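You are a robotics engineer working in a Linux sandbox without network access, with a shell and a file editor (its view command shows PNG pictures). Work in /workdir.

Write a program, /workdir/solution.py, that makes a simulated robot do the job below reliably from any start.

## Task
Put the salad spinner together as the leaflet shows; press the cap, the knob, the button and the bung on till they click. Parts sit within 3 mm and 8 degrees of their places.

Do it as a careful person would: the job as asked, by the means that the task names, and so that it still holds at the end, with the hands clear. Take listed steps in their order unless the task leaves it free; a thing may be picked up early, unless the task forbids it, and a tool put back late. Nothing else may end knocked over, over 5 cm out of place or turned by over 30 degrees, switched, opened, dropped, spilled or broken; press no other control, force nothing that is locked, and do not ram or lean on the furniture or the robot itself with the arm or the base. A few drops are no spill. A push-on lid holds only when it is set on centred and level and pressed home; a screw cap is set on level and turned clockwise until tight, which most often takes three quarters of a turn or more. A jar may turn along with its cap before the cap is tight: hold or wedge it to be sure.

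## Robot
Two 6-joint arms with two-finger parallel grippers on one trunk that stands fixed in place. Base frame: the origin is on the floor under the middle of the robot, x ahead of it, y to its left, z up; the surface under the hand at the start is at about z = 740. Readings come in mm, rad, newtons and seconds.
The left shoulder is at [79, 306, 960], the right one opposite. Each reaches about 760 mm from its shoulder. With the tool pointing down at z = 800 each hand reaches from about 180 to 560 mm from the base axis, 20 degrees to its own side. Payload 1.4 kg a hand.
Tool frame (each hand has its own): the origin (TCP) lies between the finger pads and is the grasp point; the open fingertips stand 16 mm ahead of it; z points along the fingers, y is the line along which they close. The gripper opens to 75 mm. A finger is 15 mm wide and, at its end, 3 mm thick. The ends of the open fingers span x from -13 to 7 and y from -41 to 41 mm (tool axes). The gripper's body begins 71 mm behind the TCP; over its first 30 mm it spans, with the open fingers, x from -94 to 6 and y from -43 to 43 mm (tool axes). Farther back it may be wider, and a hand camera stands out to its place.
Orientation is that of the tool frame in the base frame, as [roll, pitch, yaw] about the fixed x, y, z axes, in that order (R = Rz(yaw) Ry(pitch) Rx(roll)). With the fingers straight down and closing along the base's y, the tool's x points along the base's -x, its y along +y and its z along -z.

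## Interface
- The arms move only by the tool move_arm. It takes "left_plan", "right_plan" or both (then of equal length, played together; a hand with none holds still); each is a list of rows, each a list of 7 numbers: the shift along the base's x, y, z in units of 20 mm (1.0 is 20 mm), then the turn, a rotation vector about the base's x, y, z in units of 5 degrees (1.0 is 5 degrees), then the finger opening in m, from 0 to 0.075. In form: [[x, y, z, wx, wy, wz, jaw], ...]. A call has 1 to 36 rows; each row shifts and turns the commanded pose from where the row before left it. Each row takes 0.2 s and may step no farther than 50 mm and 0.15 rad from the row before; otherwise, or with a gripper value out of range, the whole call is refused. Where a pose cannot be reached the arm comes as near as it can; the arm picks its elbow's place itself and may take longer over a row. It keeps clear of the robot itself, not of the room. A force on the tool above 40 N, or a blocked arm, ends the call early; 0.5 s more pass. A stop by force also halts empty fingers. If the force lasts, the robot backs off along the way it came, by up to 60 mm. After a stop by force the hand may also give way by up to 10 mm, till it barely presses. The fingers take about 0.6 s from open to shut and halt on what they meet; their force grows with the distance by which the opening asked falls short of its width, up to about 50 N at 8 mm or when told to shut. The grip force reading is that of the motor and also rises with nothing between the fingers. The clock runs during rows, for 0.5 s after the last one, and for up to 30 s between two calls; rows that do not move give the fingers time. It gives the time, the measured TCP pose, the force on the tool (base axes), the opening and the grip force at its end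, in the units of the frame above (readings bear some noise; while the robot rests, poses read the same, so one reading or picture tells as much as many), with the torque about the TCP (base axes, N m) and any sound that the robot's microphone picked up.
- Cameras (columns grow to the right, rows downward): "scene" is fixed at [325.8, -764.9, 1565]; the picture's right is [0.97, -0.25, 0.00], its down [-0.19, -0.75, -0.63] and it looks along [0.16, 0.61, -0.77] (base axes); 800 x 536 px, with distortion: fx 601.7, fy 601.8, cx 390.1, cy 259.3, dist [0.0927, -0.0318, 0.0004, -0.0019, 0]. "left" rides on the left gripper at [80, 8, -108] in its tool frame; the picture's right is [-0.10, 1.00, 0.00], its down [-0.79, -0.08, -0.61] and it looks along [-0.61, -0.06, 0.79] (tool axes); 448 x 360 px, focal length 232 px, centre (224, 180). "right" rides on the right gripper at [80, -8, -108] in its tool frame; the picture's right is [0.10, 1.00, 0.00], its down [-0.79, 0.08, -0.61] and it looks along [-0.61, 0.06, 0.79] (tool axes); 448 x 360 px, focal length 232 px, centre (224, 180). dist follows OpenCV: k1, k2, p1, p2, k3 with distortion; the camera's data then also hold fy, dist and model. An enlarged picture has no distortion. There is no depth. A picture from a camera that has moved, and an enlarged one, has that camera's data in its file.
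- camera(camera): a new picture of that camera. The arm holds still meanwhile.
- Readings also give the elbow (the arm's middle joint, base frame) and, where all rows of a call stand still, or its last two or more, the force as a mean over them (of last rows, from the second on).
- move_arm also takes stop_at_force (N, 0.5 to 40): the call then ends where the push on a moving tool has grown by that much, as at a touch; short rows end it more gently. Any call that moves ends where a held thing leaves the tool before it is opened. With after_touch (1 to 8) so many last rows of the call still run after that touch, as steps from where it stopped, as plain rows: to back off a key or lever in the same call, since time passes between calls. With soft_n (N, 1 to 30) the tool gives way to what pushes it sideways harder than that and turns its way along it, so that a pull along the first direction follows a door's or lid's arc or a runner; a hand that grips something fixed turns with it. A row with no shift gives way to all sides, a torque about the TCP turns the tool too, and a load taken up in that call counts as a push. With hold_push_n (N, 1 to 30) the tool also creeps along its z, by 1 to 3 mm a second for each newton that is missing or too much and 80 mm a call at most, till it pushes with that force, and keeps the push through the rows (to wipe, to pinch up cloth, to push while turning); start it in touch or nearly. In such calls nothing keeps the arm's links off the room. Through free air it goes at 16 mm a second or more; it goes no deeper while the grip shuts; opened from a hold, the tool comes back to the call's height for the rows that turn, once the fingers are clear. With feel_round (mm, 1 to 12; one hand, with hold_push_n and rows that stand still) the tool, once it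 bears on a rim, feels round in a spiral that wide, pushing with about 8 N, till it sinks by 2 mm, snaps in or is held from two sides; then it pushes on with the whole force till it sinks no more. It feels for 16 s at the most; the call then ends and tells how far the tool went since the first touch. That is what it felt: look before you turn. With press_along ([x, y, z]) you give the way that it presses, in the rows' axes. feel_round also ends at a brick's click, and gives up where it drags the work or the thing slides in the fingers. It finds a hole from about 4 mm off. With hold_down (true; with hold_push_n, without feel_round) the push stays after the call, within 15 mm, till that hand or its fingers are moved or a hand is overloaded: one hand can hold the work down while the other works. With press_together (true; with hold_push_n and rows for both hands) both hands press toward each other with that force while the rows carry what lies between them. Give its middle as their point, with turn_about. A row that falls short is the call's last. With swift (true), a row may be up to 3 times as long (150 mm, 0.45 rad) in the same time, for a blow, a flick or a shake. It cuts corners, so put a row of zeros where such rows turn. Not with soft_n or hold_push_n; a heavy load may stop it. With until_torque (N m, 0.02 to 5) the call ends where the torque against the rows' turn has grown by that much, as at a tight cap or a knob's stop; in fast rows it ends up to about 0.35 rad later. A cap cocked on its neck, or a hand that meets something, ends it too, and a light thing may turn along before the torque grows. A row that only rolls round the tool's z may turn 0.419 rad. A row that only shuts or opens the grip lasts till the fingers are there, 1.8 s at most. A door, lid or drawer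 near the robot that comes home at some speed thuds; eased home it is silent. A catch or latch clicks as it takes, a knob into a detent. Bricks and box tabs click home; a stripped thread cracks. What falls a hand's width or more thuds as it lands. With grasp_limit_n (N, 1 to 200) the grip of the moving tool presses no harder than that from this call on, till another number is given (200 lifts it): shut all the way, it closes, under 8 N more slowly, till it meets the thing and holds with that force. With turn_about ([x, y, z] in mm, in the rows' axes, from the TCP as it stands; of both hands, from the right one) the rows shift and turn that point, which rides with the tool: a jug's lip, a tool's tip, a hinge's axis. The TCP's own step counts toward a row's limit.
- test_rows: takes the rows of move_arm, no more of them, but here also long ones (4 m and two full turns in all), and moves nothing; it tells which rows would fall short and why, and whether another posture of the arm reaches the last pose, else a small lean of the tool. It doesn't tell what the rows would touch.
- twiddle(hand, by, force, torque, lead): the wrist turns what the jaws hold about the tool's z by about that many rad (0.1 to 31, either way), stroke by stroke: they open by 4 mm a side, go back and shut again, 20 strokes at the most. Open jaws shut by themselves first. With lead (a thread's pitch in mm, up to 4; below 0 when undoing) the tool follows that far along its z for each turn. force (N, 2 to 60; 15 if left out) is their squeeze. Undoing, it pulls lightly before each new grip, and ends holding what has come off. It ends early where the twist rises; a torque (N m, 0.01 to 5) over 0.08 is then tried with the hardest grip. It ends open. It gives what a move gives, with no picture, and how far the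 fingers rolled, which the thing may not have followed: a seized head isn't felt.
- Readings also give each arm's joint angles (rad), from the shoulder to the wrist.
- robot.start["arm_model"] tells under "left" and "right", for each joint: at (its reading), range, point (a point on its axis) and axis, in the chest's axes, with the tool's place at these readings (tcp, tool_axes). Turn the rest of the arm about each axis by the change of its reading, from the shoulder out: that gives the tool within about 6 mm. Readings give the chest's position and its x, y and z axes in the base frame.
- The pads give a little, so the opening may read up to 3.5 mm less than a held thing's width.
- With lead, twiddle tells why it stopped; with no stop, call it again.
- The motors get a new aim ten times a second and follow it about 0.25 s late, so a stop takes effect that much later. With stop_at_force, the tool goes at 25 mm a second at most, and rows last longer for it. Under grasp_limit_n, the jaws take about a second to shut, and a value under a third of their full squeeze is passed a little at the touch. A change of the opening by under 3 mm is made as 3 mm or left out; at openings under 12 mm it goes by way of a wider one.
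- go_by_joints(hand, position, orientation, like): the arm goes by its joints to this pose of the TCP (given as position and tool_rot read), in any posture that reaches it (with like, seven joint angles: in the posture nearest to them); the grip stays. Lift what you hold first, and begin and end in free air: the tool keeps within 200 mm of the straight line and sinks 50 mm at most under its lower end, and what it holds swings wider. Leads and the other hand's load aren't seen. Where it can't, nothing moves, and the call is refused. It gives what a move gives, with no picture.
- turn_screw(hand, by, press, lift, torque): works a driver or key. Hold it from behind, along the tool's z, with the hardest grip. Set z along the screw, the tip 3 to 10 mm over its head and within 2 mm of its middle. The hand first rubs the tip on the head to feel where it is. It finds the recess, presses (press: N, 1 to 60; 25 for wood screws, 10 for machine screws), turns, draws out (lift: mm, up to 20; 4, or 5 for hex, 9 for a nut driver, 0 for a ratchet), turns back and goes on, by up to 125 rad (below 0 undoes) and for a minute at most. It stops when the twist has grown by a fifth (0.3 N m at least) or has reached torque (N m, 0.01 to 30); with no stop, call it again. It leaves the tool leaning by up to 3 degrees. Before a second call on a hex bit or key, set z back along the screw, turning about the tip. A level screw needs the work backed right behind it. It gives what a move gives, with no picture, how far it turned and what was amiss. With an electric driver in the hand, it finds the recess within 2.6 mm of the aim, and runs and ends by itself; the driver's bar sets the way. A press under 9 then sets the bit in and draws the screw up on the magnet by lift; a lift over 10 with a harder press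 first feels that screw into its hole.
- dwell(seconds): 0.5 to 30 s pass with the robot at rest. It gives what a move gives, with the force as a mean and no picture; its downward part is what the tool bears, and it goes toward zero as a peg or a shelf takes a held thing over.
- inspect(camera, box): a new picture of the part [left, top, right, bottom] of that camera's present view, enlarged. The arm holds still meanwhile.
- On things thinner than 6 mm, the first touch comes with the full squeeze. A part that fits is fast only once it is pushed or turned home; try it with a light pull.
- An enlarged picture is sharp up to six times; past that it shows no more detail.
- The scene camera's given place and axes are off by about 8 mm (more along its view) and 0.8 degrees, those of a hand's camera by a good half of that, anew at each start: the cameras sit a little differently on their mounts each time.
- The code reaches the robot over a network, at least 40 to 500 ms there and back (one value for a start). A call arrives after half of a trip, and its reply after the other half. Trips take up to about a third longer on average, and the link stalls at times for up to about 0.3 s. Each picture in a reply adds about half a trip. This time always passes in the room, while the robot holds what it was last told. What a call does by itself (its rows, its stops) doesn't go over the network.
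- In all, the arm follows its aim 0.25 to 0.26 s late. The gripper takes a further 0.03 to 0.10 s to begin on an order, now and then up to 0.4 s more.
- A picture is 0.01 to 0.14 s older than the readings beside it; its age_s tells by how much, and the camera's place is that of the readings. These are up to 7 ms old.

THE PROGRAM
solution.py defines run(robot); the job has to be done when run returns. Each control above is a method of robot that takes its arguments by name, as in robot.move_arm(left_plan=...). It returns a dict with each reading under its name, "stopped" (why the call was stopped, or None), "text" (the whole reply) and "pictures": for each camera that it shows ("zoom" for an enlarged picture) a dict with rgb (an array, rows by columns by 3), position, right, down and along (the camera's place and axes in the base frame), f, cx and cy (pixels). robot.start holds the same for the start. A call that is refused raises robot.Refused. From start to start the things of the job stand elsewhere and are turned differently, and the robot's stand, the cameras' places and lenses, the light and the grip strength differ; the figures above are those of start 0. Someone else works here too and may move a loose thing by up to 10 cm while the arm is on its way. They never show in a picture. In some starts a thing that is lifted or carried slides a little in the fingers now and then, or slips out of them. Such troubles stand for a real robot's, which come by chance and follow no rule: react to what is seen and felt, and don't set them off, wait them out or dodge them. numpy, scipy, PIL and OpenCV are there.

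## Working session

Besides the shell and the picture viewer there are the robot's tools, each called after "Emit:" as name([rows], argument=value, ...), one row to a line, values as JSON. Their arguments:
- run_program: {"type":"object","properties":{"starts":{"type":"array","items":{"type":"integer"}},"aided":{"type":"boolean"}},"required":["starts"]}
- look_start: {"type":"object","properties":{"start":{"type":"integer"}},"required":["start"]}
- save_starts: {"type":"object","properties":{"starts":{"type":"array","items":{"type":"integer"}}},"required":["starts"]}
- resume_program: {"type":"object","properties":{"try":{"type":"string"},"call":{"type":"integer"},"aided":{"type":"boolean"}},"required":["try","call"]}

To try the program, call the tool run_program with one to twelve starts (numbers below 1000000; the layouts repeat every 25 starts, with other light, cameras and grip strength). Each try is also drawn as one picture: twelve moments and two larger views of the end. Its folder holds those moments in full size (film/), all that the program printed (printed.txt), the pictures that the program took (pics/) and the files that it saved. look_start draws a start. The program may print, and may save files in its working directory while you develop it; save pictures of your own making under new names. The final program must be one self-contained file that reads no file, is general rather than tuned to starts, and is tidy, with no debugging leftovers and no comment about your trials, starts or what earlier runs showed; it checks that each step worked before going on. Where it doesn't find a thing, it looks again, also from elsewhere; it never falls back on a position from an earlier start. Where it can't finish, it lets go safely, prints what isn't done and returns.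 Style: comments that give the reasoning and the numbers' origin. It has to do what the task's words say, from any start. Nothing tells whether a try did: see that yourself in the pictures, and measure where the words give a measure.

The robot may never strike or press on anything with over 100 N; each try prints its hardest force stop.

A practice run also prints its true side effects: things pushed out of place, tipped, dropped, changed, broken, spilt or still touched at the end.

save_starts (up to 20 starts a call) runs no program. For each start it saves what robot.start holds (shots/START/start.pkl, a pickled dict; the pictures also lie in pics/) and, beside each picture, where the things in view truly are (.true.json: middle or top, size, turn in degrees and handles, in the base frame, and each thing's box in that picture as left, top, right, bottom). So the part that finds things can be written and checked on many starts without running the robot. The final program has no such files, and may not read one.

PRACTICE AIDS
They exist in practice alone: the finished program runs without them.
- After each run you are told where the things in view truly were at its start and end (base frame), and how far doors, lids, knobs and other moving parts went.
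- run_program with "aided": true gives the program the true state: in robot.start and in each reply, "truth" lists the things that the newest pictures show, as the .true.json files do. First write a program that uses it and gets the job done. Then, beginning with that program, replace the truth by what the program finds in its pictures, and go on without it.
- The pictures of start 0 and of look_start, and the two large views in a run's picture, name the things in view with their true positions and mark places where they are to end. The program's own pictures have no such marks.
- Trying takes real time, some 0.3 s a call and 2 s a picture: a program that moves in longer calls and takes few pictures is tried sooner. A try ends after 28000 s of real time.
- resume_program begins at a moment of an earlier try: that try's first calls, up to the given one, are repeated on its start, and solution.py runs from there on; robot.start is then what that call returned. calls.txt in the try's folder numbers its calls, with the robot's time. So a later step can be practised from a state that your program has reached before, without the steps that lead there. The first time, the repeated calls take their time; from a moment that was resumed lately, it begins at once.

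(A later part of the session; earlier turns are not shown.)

```bash
cd /workdir; cat src/10_geometry.py src/20_shapes.py
```

```text
import functools
import itertools

import cv2
import numpy as np
from scipy.spatial import ConvexHull, cKDTree
from scipy.spatial.transform import Rotation

# ======================================================================================
# Poses (4 x 4 matrices; mm and rad) and the arms' kinematics
# ======================================================================================

UP = np.array([0.0, 0.0, 1.0])
DEG = np.pi / 180


class Trouble(Exception):
    """A step did not work out; the caller may try again."""


def norm(v):
    return np.linalg.norm(v, axis=-1)


def unit(v):
    v = np.asarray(v, float)
    return v / (norm(v)[..., None] + 1e-12)


def wrap(angle):
    return (angle + np.pi) % (2 * np.pi) - np.pi


def skew(v):
    return np.array([[0, -v[2], v[1]], [v[2], 0, -v[0]], [-v[1], v[0], 0]])


def rotation(vector):
    return cv2.Rodrigues(np.array(vector, float))[0]


def rotation_vector(R):
    return Rotation.from_matrix(R).as_rotvec()


def pose(position=(0, 0, 0), R=None):
    T = np.eye(4)
    T[:3, 3] = position
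    if R is not None:
        T[:3, :3] = R
    return T


def about(axis, angle):
    """The pose, or stack of poses, that turns about axis 0, 1 or 2."""
    T = np.tile(np.eye(4), np.shape(angle) + (1, 1))
    i, j = (axis + 1) % 3, (axis + 2) % 3
    T[..., i, i] = T[..., j, j] = np.cos(angle)
    T[..., j, i] = np.sin(angle)
    T[..., i, j] = -np.sin(angle)
    return T


def inverse(T):
    return np.linalg.inv(T)


def put(T, points):
    return np.asarray(points, float) @ T[:3, :3].T + T[:3, 3]


def raised(T, height):
    return pose(UP * height) @ T


def nudged(T, step):
    """T shifted by step[:3] and turned about its own origin by step[3:]."""
    return pose(T[:3, 3] + step[:3], rotation(step[3:]) @ T[:3, :3])


def step_to(goal, T):
    """The step that nudges T into goal."""
    return np.r_[goal[:3, 3] - T[:3, 3], rotation_vector(goal[:3, :3] @ T[:3, :3].T)]


def lever(offset):
    """Carries a small motion (shift, turn) of a body over to the point at this offset."""
    A = np.eye(6)
    A[:3, 3:] = -skew(offset)
    return A


def both(R):
    """Turns the shift and the turn of a small motion into other axes."""
    return np.kron(np.eye(2), R)


def tilt_of(T):
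    return np.arccos(np.clip(T[2, 2], -1, 1))


def yaw_of(T):
    return np.arctan2(T[1, 0], T[0, 0])


def towards(axis):
    """The shortest turn that takes the z axis into this one."""
    side = np.cross(UP, axis)
    side = unit(side) if norm(side) > 1e-6 else np.array([1.0, 0, 0])
    return rotation(side * np.arccos(np.clip(axis[2], -1, 1)))


def leaning(heading, lean):
    """A tool that points down, leaning with its fingers along heading, the camera behind."""
    return about(2, heading) @ about(1, np.pi - lean)


# Lengths and ranges are those of robot.start["arm_model"]. The joints as counted here:
# azimuth, shoulder, elbow bend, wrist pitch, wrist swing, roll.
ARM_BASE = {"left": np.array([60.0, 300, 960]), "right": np.array([60.0, -300, 960])}
SHOULDER_OUT, UPPER_ARM, FOREARM, FOREARM_KINK, WRIST_LINK = 20.0, 264.0, 252.2, 0.2402, 74.0
TCP_FROM_WRIST = np.array([44.0, 0, 165.5])
# The least bend keeps the arm 5 mm short of straight, where it could not correct its reach.
JOINT_LOW = np.array([-2.0, -1.536, 0.28, -1.536, -1.3, -2.059])
JOINT_HIGH = np.array([2.0, 2.059, 2.81, 1.536, 1.3, 2.059])


def joints_for(side, T, least_bend=0.0):
    """Joint angles for a tool pose or a stack of them. Beyond reach, the arm points that way."""
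    wrist = T[..., :3, 3] - T[..., :3, :3] @ TCP_FROM_WRIST - ARM_BASE[side]
    azimuth = np.arctan2(wrist[..., 1], wrist[..., 0])
    local = about(2, -azimuth) @ T
    pitch = np.arctan2(local[..., 0, 2], local[..., 2, 2]) % (2 * np.pi)
    swing = -np.arcsin(np.clip(local[..., 1, 2], -1, 1))
    roll = np.arctan2(local[..., 1, 0], local[..., 1, 1])
    out = norm(wrist[..., :2]) - SHOULDER_OUT - WRIST_LINK * np.sin(pitch)
    up = wrist[..., 2] - WRIST_LINK * np.cos(pitch)
    cosine = (out ** 2 + up ** 2 - UPPER_ARM ** 2 - FOREARM ** 2) / (2 * UPPER_ARM * FOREARM)
    bend = np.arccos(np.clip(cosine, -1, np.cos(least_bend)))
    shoulder = np.arctan2(out, up) - np.arctan2(FOREARM * np.sin(bend),
                                                UPPER_ARM + FOREARM * np.cos(bend))
    return np.stack([azimuth, shoulder, bend, pitch - shoulder - bend - FOREARM_KINK, swing, roll], -1)


def links_at(side, q):
    """The frames after each of the six joints, and last the tool's."""
    T, frames = pose(ARM_BASE[side]), []
    offsets = [(0, 0, 0), (SHOULDER_OUT, 0, 0), UP * UPPER_ARM, UP * FOREARM, UP * WRIST_LINK, (0, 0, 0)]
    for offset, axis, angle in zip(offsets, (2, 1, 1, 1, 0, 2), q + [0, 0, 0, FOREARM_KINK, 0, 0]):
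        T = T @ pose(offset) @ about(axis, angle)
        frames.append(T)
    return frames + [T @ pose(TCP_FROM_WRIST)]


def tool_at(side, q):
    return links_at(side, q)[-1]


def joint_effects(side, q):
    """The tool's small motion (shift, turn) for each joint's."""
    *links, tool = links_at(side, q)
    axes = np.array([T[:3, axis] for T, axis in zip(links, (2, 1, 1, 1, 0, 2))])
    return np.c_[np.cross(axes, tool[:3, 3] - np.array(links)[:, :3, 3]), axes].T

# ======================================================================================
# Shapes: the parts, the boards and the hand
# ======================================================================================


class Turned:
    """Solids of revolution about upright axes, each (x, y, profile).

    A profile lists (radius, height) from the bottom, up the outside and over the top.
    The circles at the radius `teeth` are those of a gear's jagged rim."""

    def __init__(self, *solids, teeth=None):
        bands, creases, cloud = [], [], []
        for x, y, profile in solids:
            p = np.array(profile, float)
            run = np.diff(p, axis=0)
            normals = unit(run[:, ::-1] * [1, -1])
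            bands += [(x, y, *a, *b, *n) for a, b, n in zip(p, p[1:], normals)]
            closed = np.allclose(p[0], p[-1])
            for i, corner in enumerate(p[:len(p) - closed]):
                a, b = normals[i - 1 if i or closed else 0], normals[min(i, len(normals) - 1)]
                bend = np.arctan2(a[0] * b[1] - a[1] * b[0], a @ b)
                # A bend of under 20 degrees shows no edge; an open end meets another solid.
                if corner[0] > 0 and (abs(bend) > 20 * DEG or not closed and i in (0, len(p) - 1)):
                    creases.append((x, y, *corner, *a, *b, bend))
        self.bands, self.creases, self.teeth = np.array(bands), np.array(creases), teeth
        for x, y, r0, z0, r1, z1, _, _ in bands:
            gap = np.clip(max(r0, r1) / 7, 3, 9)
            for share in np.linspace(0, 1, int(np.hypot(r1 - r0, z1 - z0) / gap) + 2):
                r = r0 + share * (r1 - r0)
                a = np.linspace(0, 2 * np.pi, int(2 * np.pi * r / gap) + 1, endpoint=False)
                cloud += zip(x + r * np.cos(a), y + r * np.sin(a), 0 * a + z0 + share * (z1 - z0))
        self.cloud = np.unique(np.round(cloud, 2), axis=0)
        self.radius, self.height = norm(self.cloud[:, :2]).max(), self.cloud[:, 2].max()
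        self.middle = UP * self.height / 2
        self.size = np.hypot(self.radius, self.height / 2)

    def blocks(self, points, eye):
        """Which of the lines from the points to the eye run through the shape."""
        x0, y0, r0, z0, r1, z1 = self.bands[:, :6].T
        x, y, z = points[:, :1] - x0, points[:, 1:2] - y0, points[:, 2:] - z0
        dx, dy, dz = unit(eye - points).T[..., None]
        flat = z0 == z1
        with np.errstate(all="ignore"):
            t = -z / dz
            r = np.hypot(x + t * dx, y + t * dy)
            hit = flat & (t > 0) & ((r - r0) * (r - r1) <= 0)
            slope = (r1 - r0) / np.where(flat, 1, z1 - z0)
            r = r0 + slope * z
            a, b = dx * dx + dy * dy - (slope * dz) ** 2, x * dx + y * dy - r * slope * dz
            root = np.sqrt(b * b - a * (x * x + y * y - r * r))
            for t in ((-b - root) / a, (-b + root) / a):
                share = (z + t * dz) / (z1 - z0)
                hit |= ~flat & (t > 0) & (share >= 0) & (share <= 1)
        return hit.any(1)

    def edges(self, eye, gap):
        """Points on the creases and outlines that the eye sees, their tangents, and their
        outward normals (zero where the edge is no outline)."""
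        creases = self.creases
        if self.teeth and gap < 1.5:  # so fine a look would see the single teeth
            creases = creases[creases[:, 2] != self.teeth]
        counts = np.clip(2 * np.pi * creases[:, 2] / gap, 10, 240).astype(int)
        a = np.concatenate([np.arange(n) * 2 * np.pi / n for n in counts])
        c = np.repeat(creases, counts, axis=0)
        out = np.c_[np.cos(a), np.sin(a), 0 * a]
        points = out * c[:, 2:3] + c[:, [0, 1, 3]]
        sides = out * c[:, 4:5] + UP * c[:, 5:6], out * c[:, 6:7] + UP * c[:, 7:8]
        one, other = ((side * (eye - points)).sum(1) > 0 for side in sides)
        rows = [np.c_[points, -out[:, 1], out[:, 0], 0 * a, sum(sides), one != other]
                [np.where(c[:, 8] > 0, one | other, one & other)]]
        for x, y, r0, z0, r1, z1, nr, nz in self.bands[self.bands[:, 6] > 0.05]:
            grazing = (r0 - nz * (eye[2] - z0) / nr) / np.hypot(eye[0] - x, eye[1] - y)
            if abs(grazing) >= 1:
                continue
            n = int(np.clip(np.hypot(r1 - r0, z1 - z0) / gap, 1, 40))
            for a in np.arctan2(eye[1] - y, eye[0] - x) + np.arccos(grazing) * np.array([-1, 1]):
                out = np.array([np.cos(a), np.sin(a), 0])
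                run = out * (r1 - r0) + UP * (z1 - z0)
                rows.append(np.c_[out * r0 + (x, y, z0) + (np.arange(n)[:, None] + 0.5) / n * run,
                                  np.tile(np.r_[run, out * nr + UP * nz, 1], (n, 1))])
        rows = np.vstack(rows)
        rows = rows[~self.blocks(rows[:, :3] + 0.15 * rows[:, 6:9], eye)]
        return rows[:, :3], unit(rows[:, 3:6]), rows[:, 6:9] * rows[:, 9:]


class Wire:
    """Straight edges along paths of points."""

    def __init__(self, *paths):
        self.lines = [pair for path in paths for pair in itertools.pairwise(np.array(path, float))]
        self.middle = np.mean(self.lines, axis=(0, 1))
        self.size = norm(np.array(self.lines) - self.middle).max()

    def edges(self, eye, gap):
        rows = [np.r_[a + share * (b - a), unit(b - a)] for a, b in self.lines
                for share in np.linspace(0, 1, int(norm(b - a) / gap) + 3)[1:-1]]
        rows = np.array(rows)
        return rows[:, :3], rows[:, 3:], 0 * rows[:, 3:]


def lathe(*profile, teeth=None):
    return Turned((0, 0, profile), teeth=teeth)


def pin(x, y, radius, foot, top):
    return x, y, [(radius, foot), (radius, top - 1), (radius - 1, top), (0, top)]


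def socket(x, outer, inner, foot, top):
    return x, 0, [(outer, foot), (outer, top), (inner, top), (inner, foot)]


# The parts' measures come from enlarged pictures of them.
PLANET_PINS = [25.5 * np.array([np.cos(a), np.sin(a)]) for a in np.radians([90, 210, 330])]
BRAKE_X, BUNG_X, CRANK_X = -73.0, 73.0, 33.0
SHAPES = {
    "bowl": lathe((0, 0), (71, 0), (90, 100), (87, 100), (68.5, 5), (18.8, 5), (18.8, 7),
                  (3.5, 7), (3.5, 22), (0, 22)),
    "basket": lathe((4.3, 0), (62, 0), (78, 78), (75.8, 78), (60.5, 4), (9, 4), (9, 20),
                    (4.3, 20), (4.3, 0)),
    "plate": lathe((0, 0), (72, 0), (72, 5.3), (79, 5.3), (79, 8.3), (6, 8.3), (6, 73), (5, 74), (0, 74)),
    "lid": Turned((0, 0, [(6.4, 8), (92, 8), (92, 0), (95, 0), (95, 11), (53, 11), (53, 22),
                          (48, 22), (48, 11), (6.4, 11), (6.4, 8)]),
                  socket(BRAKE_X, 11, 6.3, 11, 25), socket(BUNG_X, 14.5, 11, 11, 18),
                  *[pin(x, y, 3, 11, 27) for x, y in PLANET_PINS]),
    "sun": lathe((6.4, 0), (10.8, 0), (10.8, 10), (9, 10), (9, 19), (6.4, 19), (6.4, 0), teeth=10.8),
    "planet": lathe((3.4, 0), (14.5, 0), (14.5, 10), (7, 10), (7, 19), (3.4, 19), (3.4, 0), teeth=14.5),
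    "wheel": Turned((0, 0, [(6.6, 0), (47, 0), (47, 25), (12, 25), (12, 33), (6.6, 33), (6.6, 0)]),
                    pin(CRANK_X, 0, 3.6, 25, 41)),
    "collar": lathe((6.5, 0), (11, 0), (11, 9), (6.5, 9), (6.5, 0)),
    "knob": lathe((0, 17), (4.2, 17), (4.2, 0), (8, 0), (8, 17), (11.5, 29), (11.5, 42), (7, 47.5), (0, 49)),
    "cap": lathe((0, 9), (6.4, 9), (6.4, 0), (12, 0), (12, 12), (7, 14.2), (3.5, 14.8), (0, 15)),
    "plunger": lathe((0, 0), (6, 0), (6, 23), (0, 23)),
    "button": lathe((0, 17), (11.4, 17), (11.4, 0), (15, 0), (15, 20), (9, 22), (4.5, 22.75), (0, 23)),
    "bung": lathe((0, 0), (9, 0), (11, 6), (14.5, 6), (14.5, 9), (6.3, 9), (6.3, 22), (5.3, 23), (0, 23)),
}
TABLE_Z, BOARD_Z = 740.0, 748.0
BOARD_HALF = np.array([167.5, 150.0])
BOARD = Wire([(x, y, 0) for x, y in BOARD_HALF * [(1, 1), (1, -1), (-1, -1), (-1, 1), (1, 1)]])


class Convex:
    """The hull of some points, thought larger by pad."""

    def __init__(self, points, pad=0.0):
        hull = ConvexHull(np.array(points, float))
        self.corners, self.pad = hull.points[hull.vertices], pad
        self.planes = np.unique(np.round(hull.equations, 4), axis=0)
        self.middle = (self.corners.min(0) + self.corners.max(0)) / 2
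        self.size = norm(self.corners - self.middle).max() + pad

    def distance(self, points):
        """A lower bound of each point's distance, negative inside."""
        return (points @ self.planes[:, :3].T + self.planes[:, 3]).max(1) - self.pad

    def blocks(self, points, eye, margin):
        above = points @ self.planes[:, :3].T + self.planes[:, 3] - margin
        rate = (eye - points) @ self.planes[:, :3].T
        crossing = -above / np.where(rate == 0, 1e-9, rate)
        return np.where(rate < 0, crossing, 0).max(1, initial=0) < np.where(rate < 0, 1, crossing).min(1, initial=1)


def box(xs, ys, zs, pad=0.0):
    return Convex(list(itertools.product(xs, ys, zs)), pad)


# A finger as its own camera shows it: (z, x of its slanting back, thickness). Its front
# edge runs straight at x = 6. The pad grips about the point PAD.
FINGER = [(13.2, -7.1, 3.0), (-11.8, -28.6, 7.6), (-45.5, -57.7, 21.9), (-71, -72, 26)]
PAD = np.array([-1.5, 0, 10])
HAND_BODY = box((-94, 6), (-43, 43), (-101, -71), 3)  # as the robot's description gives it
WRIST = Convex([(x, y, z) for z, r in ((-101, 32), (-190, 62), (-275, 62))
                for x in (-44 - r, -44 + r) for y in (-r, r)], 3)
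BOOM = box((-15, 80), (-12, 12), (-126, -112), 3)
CAMERA_BOX = box((72, 101), (-19, 19), (-131, -102), 3)
ARM_LINK = box((-55, 55), (-45, 45), (-40, 300))


@functools.cache
def hand_pieces(width):
    """Convex pieces of the hand at this opening, in the tool's frame; the fingers come first."""
    pieces = []
    for side in (1, -1):
        rings = [[(x, side * (width / 2 + y), z) for x in (6, back) for y in (0, thick)]
                 for z, back, thick in FINGER]
        tip = [(6, side * (width / 2 + y), 16) for y in (0, 2.5)]
        pieces += [Convex(tip + rings[0] + rings[1]), Convex(rings[1] + rings[2] + rings[3])]
    return pieces + [HAND_BODY, WRIST, BOOM, CAMERA_BOX]


def finger_edges(width):
    """The edges of the open fingers that their own camera sees best."""
    paths = [[(6, 2.5, 16), (6, 7.6, -11.8), (6, 21.9, -45.5)],
             [(4.7, 0.13, 16), (-7.1, -0.35, 13.2), (-36.5, 1.2, -20.9)]]
    return Wire(*[[(x, side * (width / 2 + y), z) for x, y, z in path] for path in paths for side in (1, -1)])
```

```bash
cd /workdir; cat src/30_belief.py src/40_fitting.py
```

```text
# ======================================================================================
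# What is believed of the cameras, arms and things: one Kalman filter over them all
# ======================================================================================


def spread(shift, turn):
    """Standard deviations of a pose, from mm and degrees (each one figure or three)."""
    return np.r_[np.broadcast_to(shift, 3), np.broadcast_to(turn, 3) * DEG]


class Belief:
    """The joint covariance of the errors of all members."""

    def __init__(self):
        self.cov, self.members = np.zeros((0, 0)), []

    def join(self, member, sigma):
        start = len(self.cov)
        self.cov = np.pad(self.cov, (0, len(sigma)))
        self.members.append(member)
        slot = slice(start, len(self.cov))
        self.cov[slot, slot] = np.diag(np.square(sigma))
        return slot

    def fade(self, slot, keep, sigma):
        """Keeps a share of what is known of these errors, and adds fresh ones."""
        self.cov[slot] *= np.reshape(keep, (-1, 1))
        self.cov[:, slot] *= keep
        self.cov[slot, slot] += np.diag(np.square(sigma))

    def learn(self, J, info, pull):
        """Takes in a measurement of J @ errors, as its information and information @ value."""
        gain = self.cov @ J.T @ inverse(np.eye(len(J)) + info @ J @ self.cov @ J.T)
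        self.cov -= gain @ info @ J @ self.cov
        self.cov = (self.cov + self.cov.T) / 2
        for member in self.members:
            member.correct((gain @ pull)[member.slot])

    def between(self, origin, frame):
        """The frame's pose in origin's, and how that depends on the errors."""
        (A, JA), (B, JB) = origin.frame(), frame.frame()
        return inverse(A) @ B, both(A[:3, :3].T) @ (JB - lever(B[:3, 3] - A[:3, 3]) @ JA)


class Frame:
    """An uncertain pose, relative to a parent or to the room."""

    def __init__(self, belief, local, sigma, parent=None):
        self.belief, self.local, self.parent = belief, local, parent
        self.slot = belief.join(self, sigma)

    @property
    def pose(self):
        return self.parent.pose @ self.local if self.parent else self.local

    def frame(self):
        """The pose in the room, and its small motion for each error in the belief."""
        P, J = self.parent.frame() if self.parent else (np.eye(4), np.zeros((6, len(self.belief.cov))))
        J = lever(P[:3, :3] @ self.local[:3, 3]) @ J
        J[:, self.slot] += both(P[:3, :3])
        return P @ self.local, J

    def correct(self, step):
        self.local = nudged(self.local, step)

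    def attach(self, parent):
        """Lets it ride on another parent from where it is."""
        self.local, J = self.belief.between(parent, self) if parent else self.frame()
        self.parent = parent
        self.belief.cov[self.slot] = J @ self.belief.cov
        self.belief.cov[:, self.slot] = self.belief.cov @ J.T

    def doubt(self, sigma):
        """It may have moved by so much, in its parent's axes."""
        self.belief.fade(self.slot, 1.0, sigma)

    def reset(self, local, sigma, parent=None):
        self.local, self.parent = local, parent
        self.belief.fade(self.slot, 0.0, sigma)


class Thing(Frame):
    def __init__(self, belief, kind, name=None):
        super().__init__(belief, np.eye(4), np.zeros(6))
        self.kind, self.name, self.shape = kind, name or kind, SHAPES.get(kind, BOARD)
        self.known = False  # whether its pose means anything

    @property
    def middle(self):
        return put(self.pose, self.shape.middle)


def stated_pose(picture):
    axes = np.c_[picture["right"], picture["down"], picture["along"]]
    return pose(picture["position"], Rotation.from_matrix(axes).as_matrix())


class Camera(Frame):
    def __init__(self, belief, name, picture, sigma, arm=None):
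        self.mount = inverse(arm.read) @ stated_pose(picture) if arm else stated_pose(picture)
        super().__init__(belief, self.mount, sigma, arm)
        self.name, self.f, self.centre = name, picture["f"], np.array([picture["cx"], picture["cy"]])
        self.extent = np.array(picture["rgb"].shape[1::-1])
        self.distortion = np.array(picture.get("dist", np.zeros(5)), float)


class Arm:
    """An arm's readings and command, and the model of where its tool truly is.

    The truth differs from the readings by an offset in each joint, a sag that grows with
    the joint's lever arm, gear play, a shift of the arm's base, a shift of the fingers on
    the flange, and a small rest that changes as the arm travels. The sizes below are those
    that the hand cameras show when they look at the same things from many postures."""

    OFFSET, SAG, PLAY, BASE, FLANGE, REST = (slice(0, 6), slice(6, 12), slice(12, 18),
                                             slice(18, 21), slice(21, 24), slice(24, 30))
    BACKLASH = np.array([0.08, 0, 0, 0, 0.12, 0.07]) * DEG
    PLAY_SIGMA = np.array([0.04, 0.02, 0.02, 0.04, 0.06, 0.05]) * DEG
    REST_SIGMA = spread(0.7, 0.13)

    def __init__(self, belief, side, start):
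        self.belief, self.side, self.errors = belief, side, np.zeros(30)
        self.slot = belief.join(self, np.r_[
            np.array([0.4, 1, 1.7, 2.5, 1.2, 1.7]) * DEG, np.array([0, 0.6, 1.2, 0.8, 0.8, 0]) * DEG,
            self.PLAY_SIGMA, [9, 6, 6], [1, 0.7, 1], self.REST_SIGMA])
        self.read, self.lash, self.load = None, np.zeros(6), None
        self.take_reading(start)
        self.command, self.jaw = self.read, self.width
        # The hand cameras sit some 3 mm and 0.4 degrees off their stated mounts.
        self.camera = Camera(belief, side, start["pictures"][side], spread(3.5, 0.4), self)

    def take_reading(self, reply):
        self.width, self.force = reply[self.side + "_width"], np.array(reply[self.side + "_contact_force"])
        self.take_pose(pose(reply[self.side + "_position"],
                            Rotation.from_euler("xyz", reply[self.side + "_tool_rot"]).as_matrix()))

    def take_pose(self, read):
        q = joints_for(self.side, read)
        if self.read is not None:
            self.lash = np.clip(self.lash - (q - self.q), -self.BACKLASH, self.BACKLASH)
            step = step_to(read, self.read)
            self.forget(self.PLAY, np.maximum(np.abs(q - self.q) - 0.001, 0) / 0.006, self.PLAY_SIGMA)
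            self.forget(self.REST, np.full(6, norm(step[:3]) / 200 + norm(step[3:]) / 0.8), self.REST_SIGMA)
        self.read, self.q = read, q
        self.correct(0)

    def forget(self, part, travel, sigma):
        keep = np.exp(-travel)
        self.errors[part] *= keep
        start = self.slot.start
        self.belief.fade(slice(start + part.start, start + part.stop), keep, sigma * np.sqrt(1 - keep ** 2))

    def correct(self, step):
        self.errors += step
        self.effects = joint_effects(self.side, self.q)
        # Lever arms of the hand's weight, which acts near the wrist, in units of its reach.
        weight = lever(self.read[:3, :3] @ [-30, 0, -120]) @ self.effects
        self.levers = weight[2] / [1, 400, 400, 120, 60, 1]
        e = self.errors
        self.bias = e[self.OFFSET] + e[self.SAG] * self.levers + e[self.PLAY] + self.lash
        self.pose = nudged(self.truly(self.q), e[self.REST])

    def truly(self, q):
        """The tool's true pose when the joints read q."""
        return pose(self.errors[self.BASE]) @ tool_at(self.side, q + self.bias) @ pose(self.errors[self.FLANGE])

    def joints(self, T, least_bend=0.0):
        """The joints' readings at a true tool pose, or at a stack of them."""
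        T = pose(-self.errors[self.BASE]) @ T @ pose(-self.errors[self.FLANGE])
        return joints_for(self.side, T, least_bend) - self.bias

    def frame(self):
        J = np.zeros((6, len(self.belief.cov)))
        J[:, self.slot] = np.c_[self.effects, self.effects * self.levers, self.effects, np.eye(6, 3),
                                both(self.pose[:3, :3])[:, :3], np.eye(6)]
        return self.pose, J

# ======================================================================================
# Laying a shape's edges on those of a picture
# ======================================================================================

FAINT = 0.02  # an edge of this contrast (in log brightness) is as likely grain as not


class View:
    """A picture, free of distortion, with the camera that took it."""

    def __init__(self, camera, picture):
        self.camera, self.rgb, self.f = camera, picture["rgb"], picture["f"]
        self.centre = np.array([picture["cx"], picture["cy"]]) - 0.5  # pixel middles are whole
        self.extent = np.array(self.rgb.shape[1::-1])
        if "dist" in picture:
            K = np.array([[self.f, 0, self.centre[0]], [0, self.f, self.centre[1]], [0, 0, 1]])
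            lens = K * [[1, 1, 1], [1, picture["fy"] / self.f, 1], [1, 1, 1]]
            self.rgb = cv2.undistort(self.rgb, lens, np.array(picture["dist"], float), None, K)
        # In logarithms an edge is as strong in the shade as in the light; the added 25
        # keeps the grain of the darks down.
        red, green, blue = np.log(self.rgb.astype(np.float32) + 25).transpose(2, 0, 1)
        self.image = np.dstack([(red + green + blue) / 3, 1.5 * (red - green), green - blue])
        self.blurs = {}

    def pixels(self, points):
        return points[..., :2] / points[..., 2:] * self.f + self.centre

    def shows(self, points, border=3):
        u = self.pixels(points)
        return (points[..., 2] > 20) & np.all((u > border) & (u < self.extent - 1 - border), axis=-1)

    def blurred(self, sigma):
        sigma = round(sigma, 1)
        if sigma not in self.blurs:
            self.blurs[sigma] = cv2.GaussianBlur(self.image, (0, 0), sigma)
        return self.blurs[sigma]

    def nearest_edges(self, u, normals, reach):
        """For each pixel, how far along its normal the likeliest edge lies, and how sure it is."""
        sigma = max(0.7, reach / 5)
        steps = np.arange(-1.5 * sigma - reach, reach + 1.6 * sigma, 0.7 * sigma)
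        steps -= steps.mean()
        along = normals[:, ::-1] * [1, -1] * 1.5 * sigma
        at = np.float32((u + along * [[[-1]], [[0]], [[1]]]).reshape(-1, 1, 2)
                        + np.tile(normals, (3, 1))[:, None] * steps[:, None])
        cut = cv2.remap(self.blurred(sigma), at[..., 0], at[..., 1], cv2.INTER_CUBIC,
                        borderMode=cv2.BORDER_REPLICATE).reshape(3, len(u), -1, 3).mean(0)
        slope = norm(cut[:, 2:] - cut[:, :-2]) / 1.4
        before, here, after = slope[:, :-2], slope[:, 1:-1], slope[:, 2:]
        sure = here ** 2 / (here ** 2 + FAINT ** 2) * ((here >= before) & (here > after))
        best = (np.sqrt(here) * sure * np.exp(-0.5 * (steps[2:-2] / (0.6 * reach)) ** 2)).argmax(1)
        before, here, after, sure = (a[np.arange(len(u)), best] for a in (before, here, after, sure))
        between = (before - after) / np.minimum(before - 2 * here + after, -1e-9)
        return steps[2:-2][best] + 0.35 * sigma * np.clip(between, -1, 1), sure

    def best_shifts(self, u, normals, cov, sigma, count):
        """The shifts that lay most of these pixels on edges that run their way."""
        scale = max(1.0, sigma / 1.3)
        image = cv2.resize(self.blurred(sigma), None, fx=1 / scale, fy=1 / scale, interpolation=cv2.INTER_LINEAR)
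        gx, gy = (cv2.Sobel(image, -1, i, 1 - i, scale=sigma / scale / 8) for i in (1, 0))
        xx, xy, yy = (gx * gx).sum(2), (gx * gy).sum(2), (gy * gy).sum(2)
        r = int(min(3.5 * np.sqrt(np.diag(cov).max()) / scale + 2, 60))
        straight, slanted = (np.pad(a / (xx + yy + FAINT ** 2), r + 1) for a in (xx - yy, 2 * xy))
        score = np.zeros((2 * r + 1, 2 * r + 1), np.float32)
        for (x, y), (a, b) in zip(np.round((u + 0.5) / scale + 0.5).astype(int), normals):
            window = np.s_[y:y + 2 * r + 1, x:x + 2 * r + 1]
            score += (a * a - b * b) * straight[window] + 2 * a * b * slanted[window]
        shifts = np.moveaxis(np.mgrid[-r:r + 1, -r:r + 1][::-1], 0, -1) * scale
        score = score / len(u) - 0.012 * (shifts @ inverse(cov + np.eye(2) * scale ** 2) * shifts).sum(-1)
        peaks = (score == cv2.dilate(score, np.ones((3, 3)))) & (score > score.max() - 0.15)
        return shifts[peaks][np.argsort(-score[peaks])[:count]]


class Fit:
    """The pose of a shape in one view, from a guess M (in the camera's frame) with covariance cov.

    hidden(points) tells which points other things cover. `match` is the share of the
    shape's edges that were found, `count` how many were looked for; `info` and `pull` are
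    the measurement of the step from M."""

    def __init__(self, view, shape, M, cov, hidden, starts=3):
        self.view, self.shape, self.guess, self.hidden = view, shape, M, hidden
        self.depth = max(norm(put(M, shape.middle)), 50)
        self.px = view.f / self.depth  # pixels to the mm
        self.fine = max(2.0, 0.5 * self.px)  # the shapes are good to some tenths of a mm
        self.cov = cov + np.diag(spread(0.1, 0.05) ** 2)
        self.match, self.merit, self.count, self.pose = 0.0, -np.inf, 0, M
        u, normals, motion, _ = self.sample(M, 5)
        if len(u) < 8:
            return
        # Of the doubt, a mere shift is searched for, and the rest sets how far to feel.
        shift = motion.mean(0)
        shift_cov = shift @ self.cov @ shift.T
        gain = self.cov @ shift.T @ inverse(shift_cov)
        across = np.einsum("ni,nij->nj", normals, motion)
        rest = np.sqrt(np.mean((across @ (self.cov - gain @ shift @ self.cov) * across).sum(1)))
        reach = np.clip(2.5 * rest, 1.5 * self.fine, 24)
        shifts = [np.zeros(2)]
        if np.sqrt(np.trace(shift_cov)) > 0.6 * self.fine:
            u, normals, _, _ = self.sample(M, max(4, reach))
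            if len(u) >= 8:
                shifts = view.best_shifts(u, normals, shift_cov, max(1, reach / 4), starts)
        for start in shifts:
            self.refine(gain @ start, reach)

    def sample(self, M, gap):
        """Pixels on the shape's edges, their normals, their motion with a step of M, and
        whether the normal points out of (1) or into (-1) an outline."""
        points, tangents, outward = self.shape.edges(inverse(M)[:3, 3], gap / self.px)
        points = put(M, points)
        keep = self.view.shows(points)
        if keep.any():
            keep[keep] = ~self.hidden(points[keep])
        points, tangents, outward = points[keep], tangents[keep] @ M[:3, :3].T, outward[keep] @ M[:3, :3].T
        slide = np.concatenate([np.tile(np.eye(2), (len(points), 1, 1)),
                                -points[:, :2, None] / points[:, 2:, None]], 2) * self.view.f / points[:, 2:, None]
        normals = unit(np.einsum("nij,nj->ni", slide, tangents))[:, ::-1] * [1, -1]
        motion = np.concatenate([slide, np.cross((points - M[:3, 3])[:, None], slide)], 2)
        return self.view.pixels(points), normals, motion, np.sign(np.einsum("ni,nij,nj->n", normals, slide, outward))

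    def refine(self, step, reach):
        # A seventh unknown takes up the blur and glare that swell an outline, by 0.4 px or so.
        x, prior = np.r_[step, 0], np.diag(np.full(7, 1 / 0.4 ** 2))
        prior[:6, :6] = inverse(self.cov)
        rounds = int(np.ceil(np.log(reach / self.fine) / np.log(1.5))) + 1
        for reach in [*np.geomspace(reach, self.fine, rounds), self.fine]:
            u, normals, motion, outward = self.sample(nudged(self.guess, x[:6]), max(4, reach))
            if len(u) < 8:
                return
            J = np.c_[np.einsum("ni,nij->nj", normals, motion), outward]
            found, sure = self.view.nearest_edges(u, normals, reach)
            value = found + J[:, :6] @ x[:6]
            # Neighbouring points share their errors, so they count as 40 at the most.
            worth = sure * min(0.5, 40 / len(u)) / (reach / 5) ** 2
            for _ in range(4):
                miss = (value - J @ x) / (reach / 3)
                weight = worth / (1 + miss ** 2) ** 2
                info, pull = J.T @ (J * weight[:, None]), J.T @ (weight * value)
                x = np.linalg.solve(info + prior, pull)
        match = np.mean(sure / (1 + miss ** 4))
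        merit = match - 0.01 * x @ prior @ x
        if merit > self.merit:
            self.match, self.merit, self.count, self.pose = match, merit, len(u), nudged(self.guess, x[:6])
            swell = info[:6, 6] / (info[6, 6] + prior[6, 6])
            info, pull = info[:6, :6] - np.outer(swell, info[6, :6]), pull[:6] - swell * pull[6]
            # No picture is trusted beyond the shape's own errors and a fifth of a pixel.
            side, line = 0.07 + 0.2 / self.px, unit(put(self.guess, self.shape.middle))
            floor = np.diag(np.r_[[side] * 3, [2 * side / self.shape.size] * 3] ** 2)
            floor[:3, :3] += np.outer(line, line) * (0.5 * side * self.depth / self.shape.size) ** 2
            soften = inverse(np.eye(6) + info @ floor)
            self.info, self.pull = soften @ info, soften @ pull
            step = np.linalg.solve(self.info + prior[:6, :6], self.pull)
            self.surprise = step @ prior[:6, :6] @ step
```

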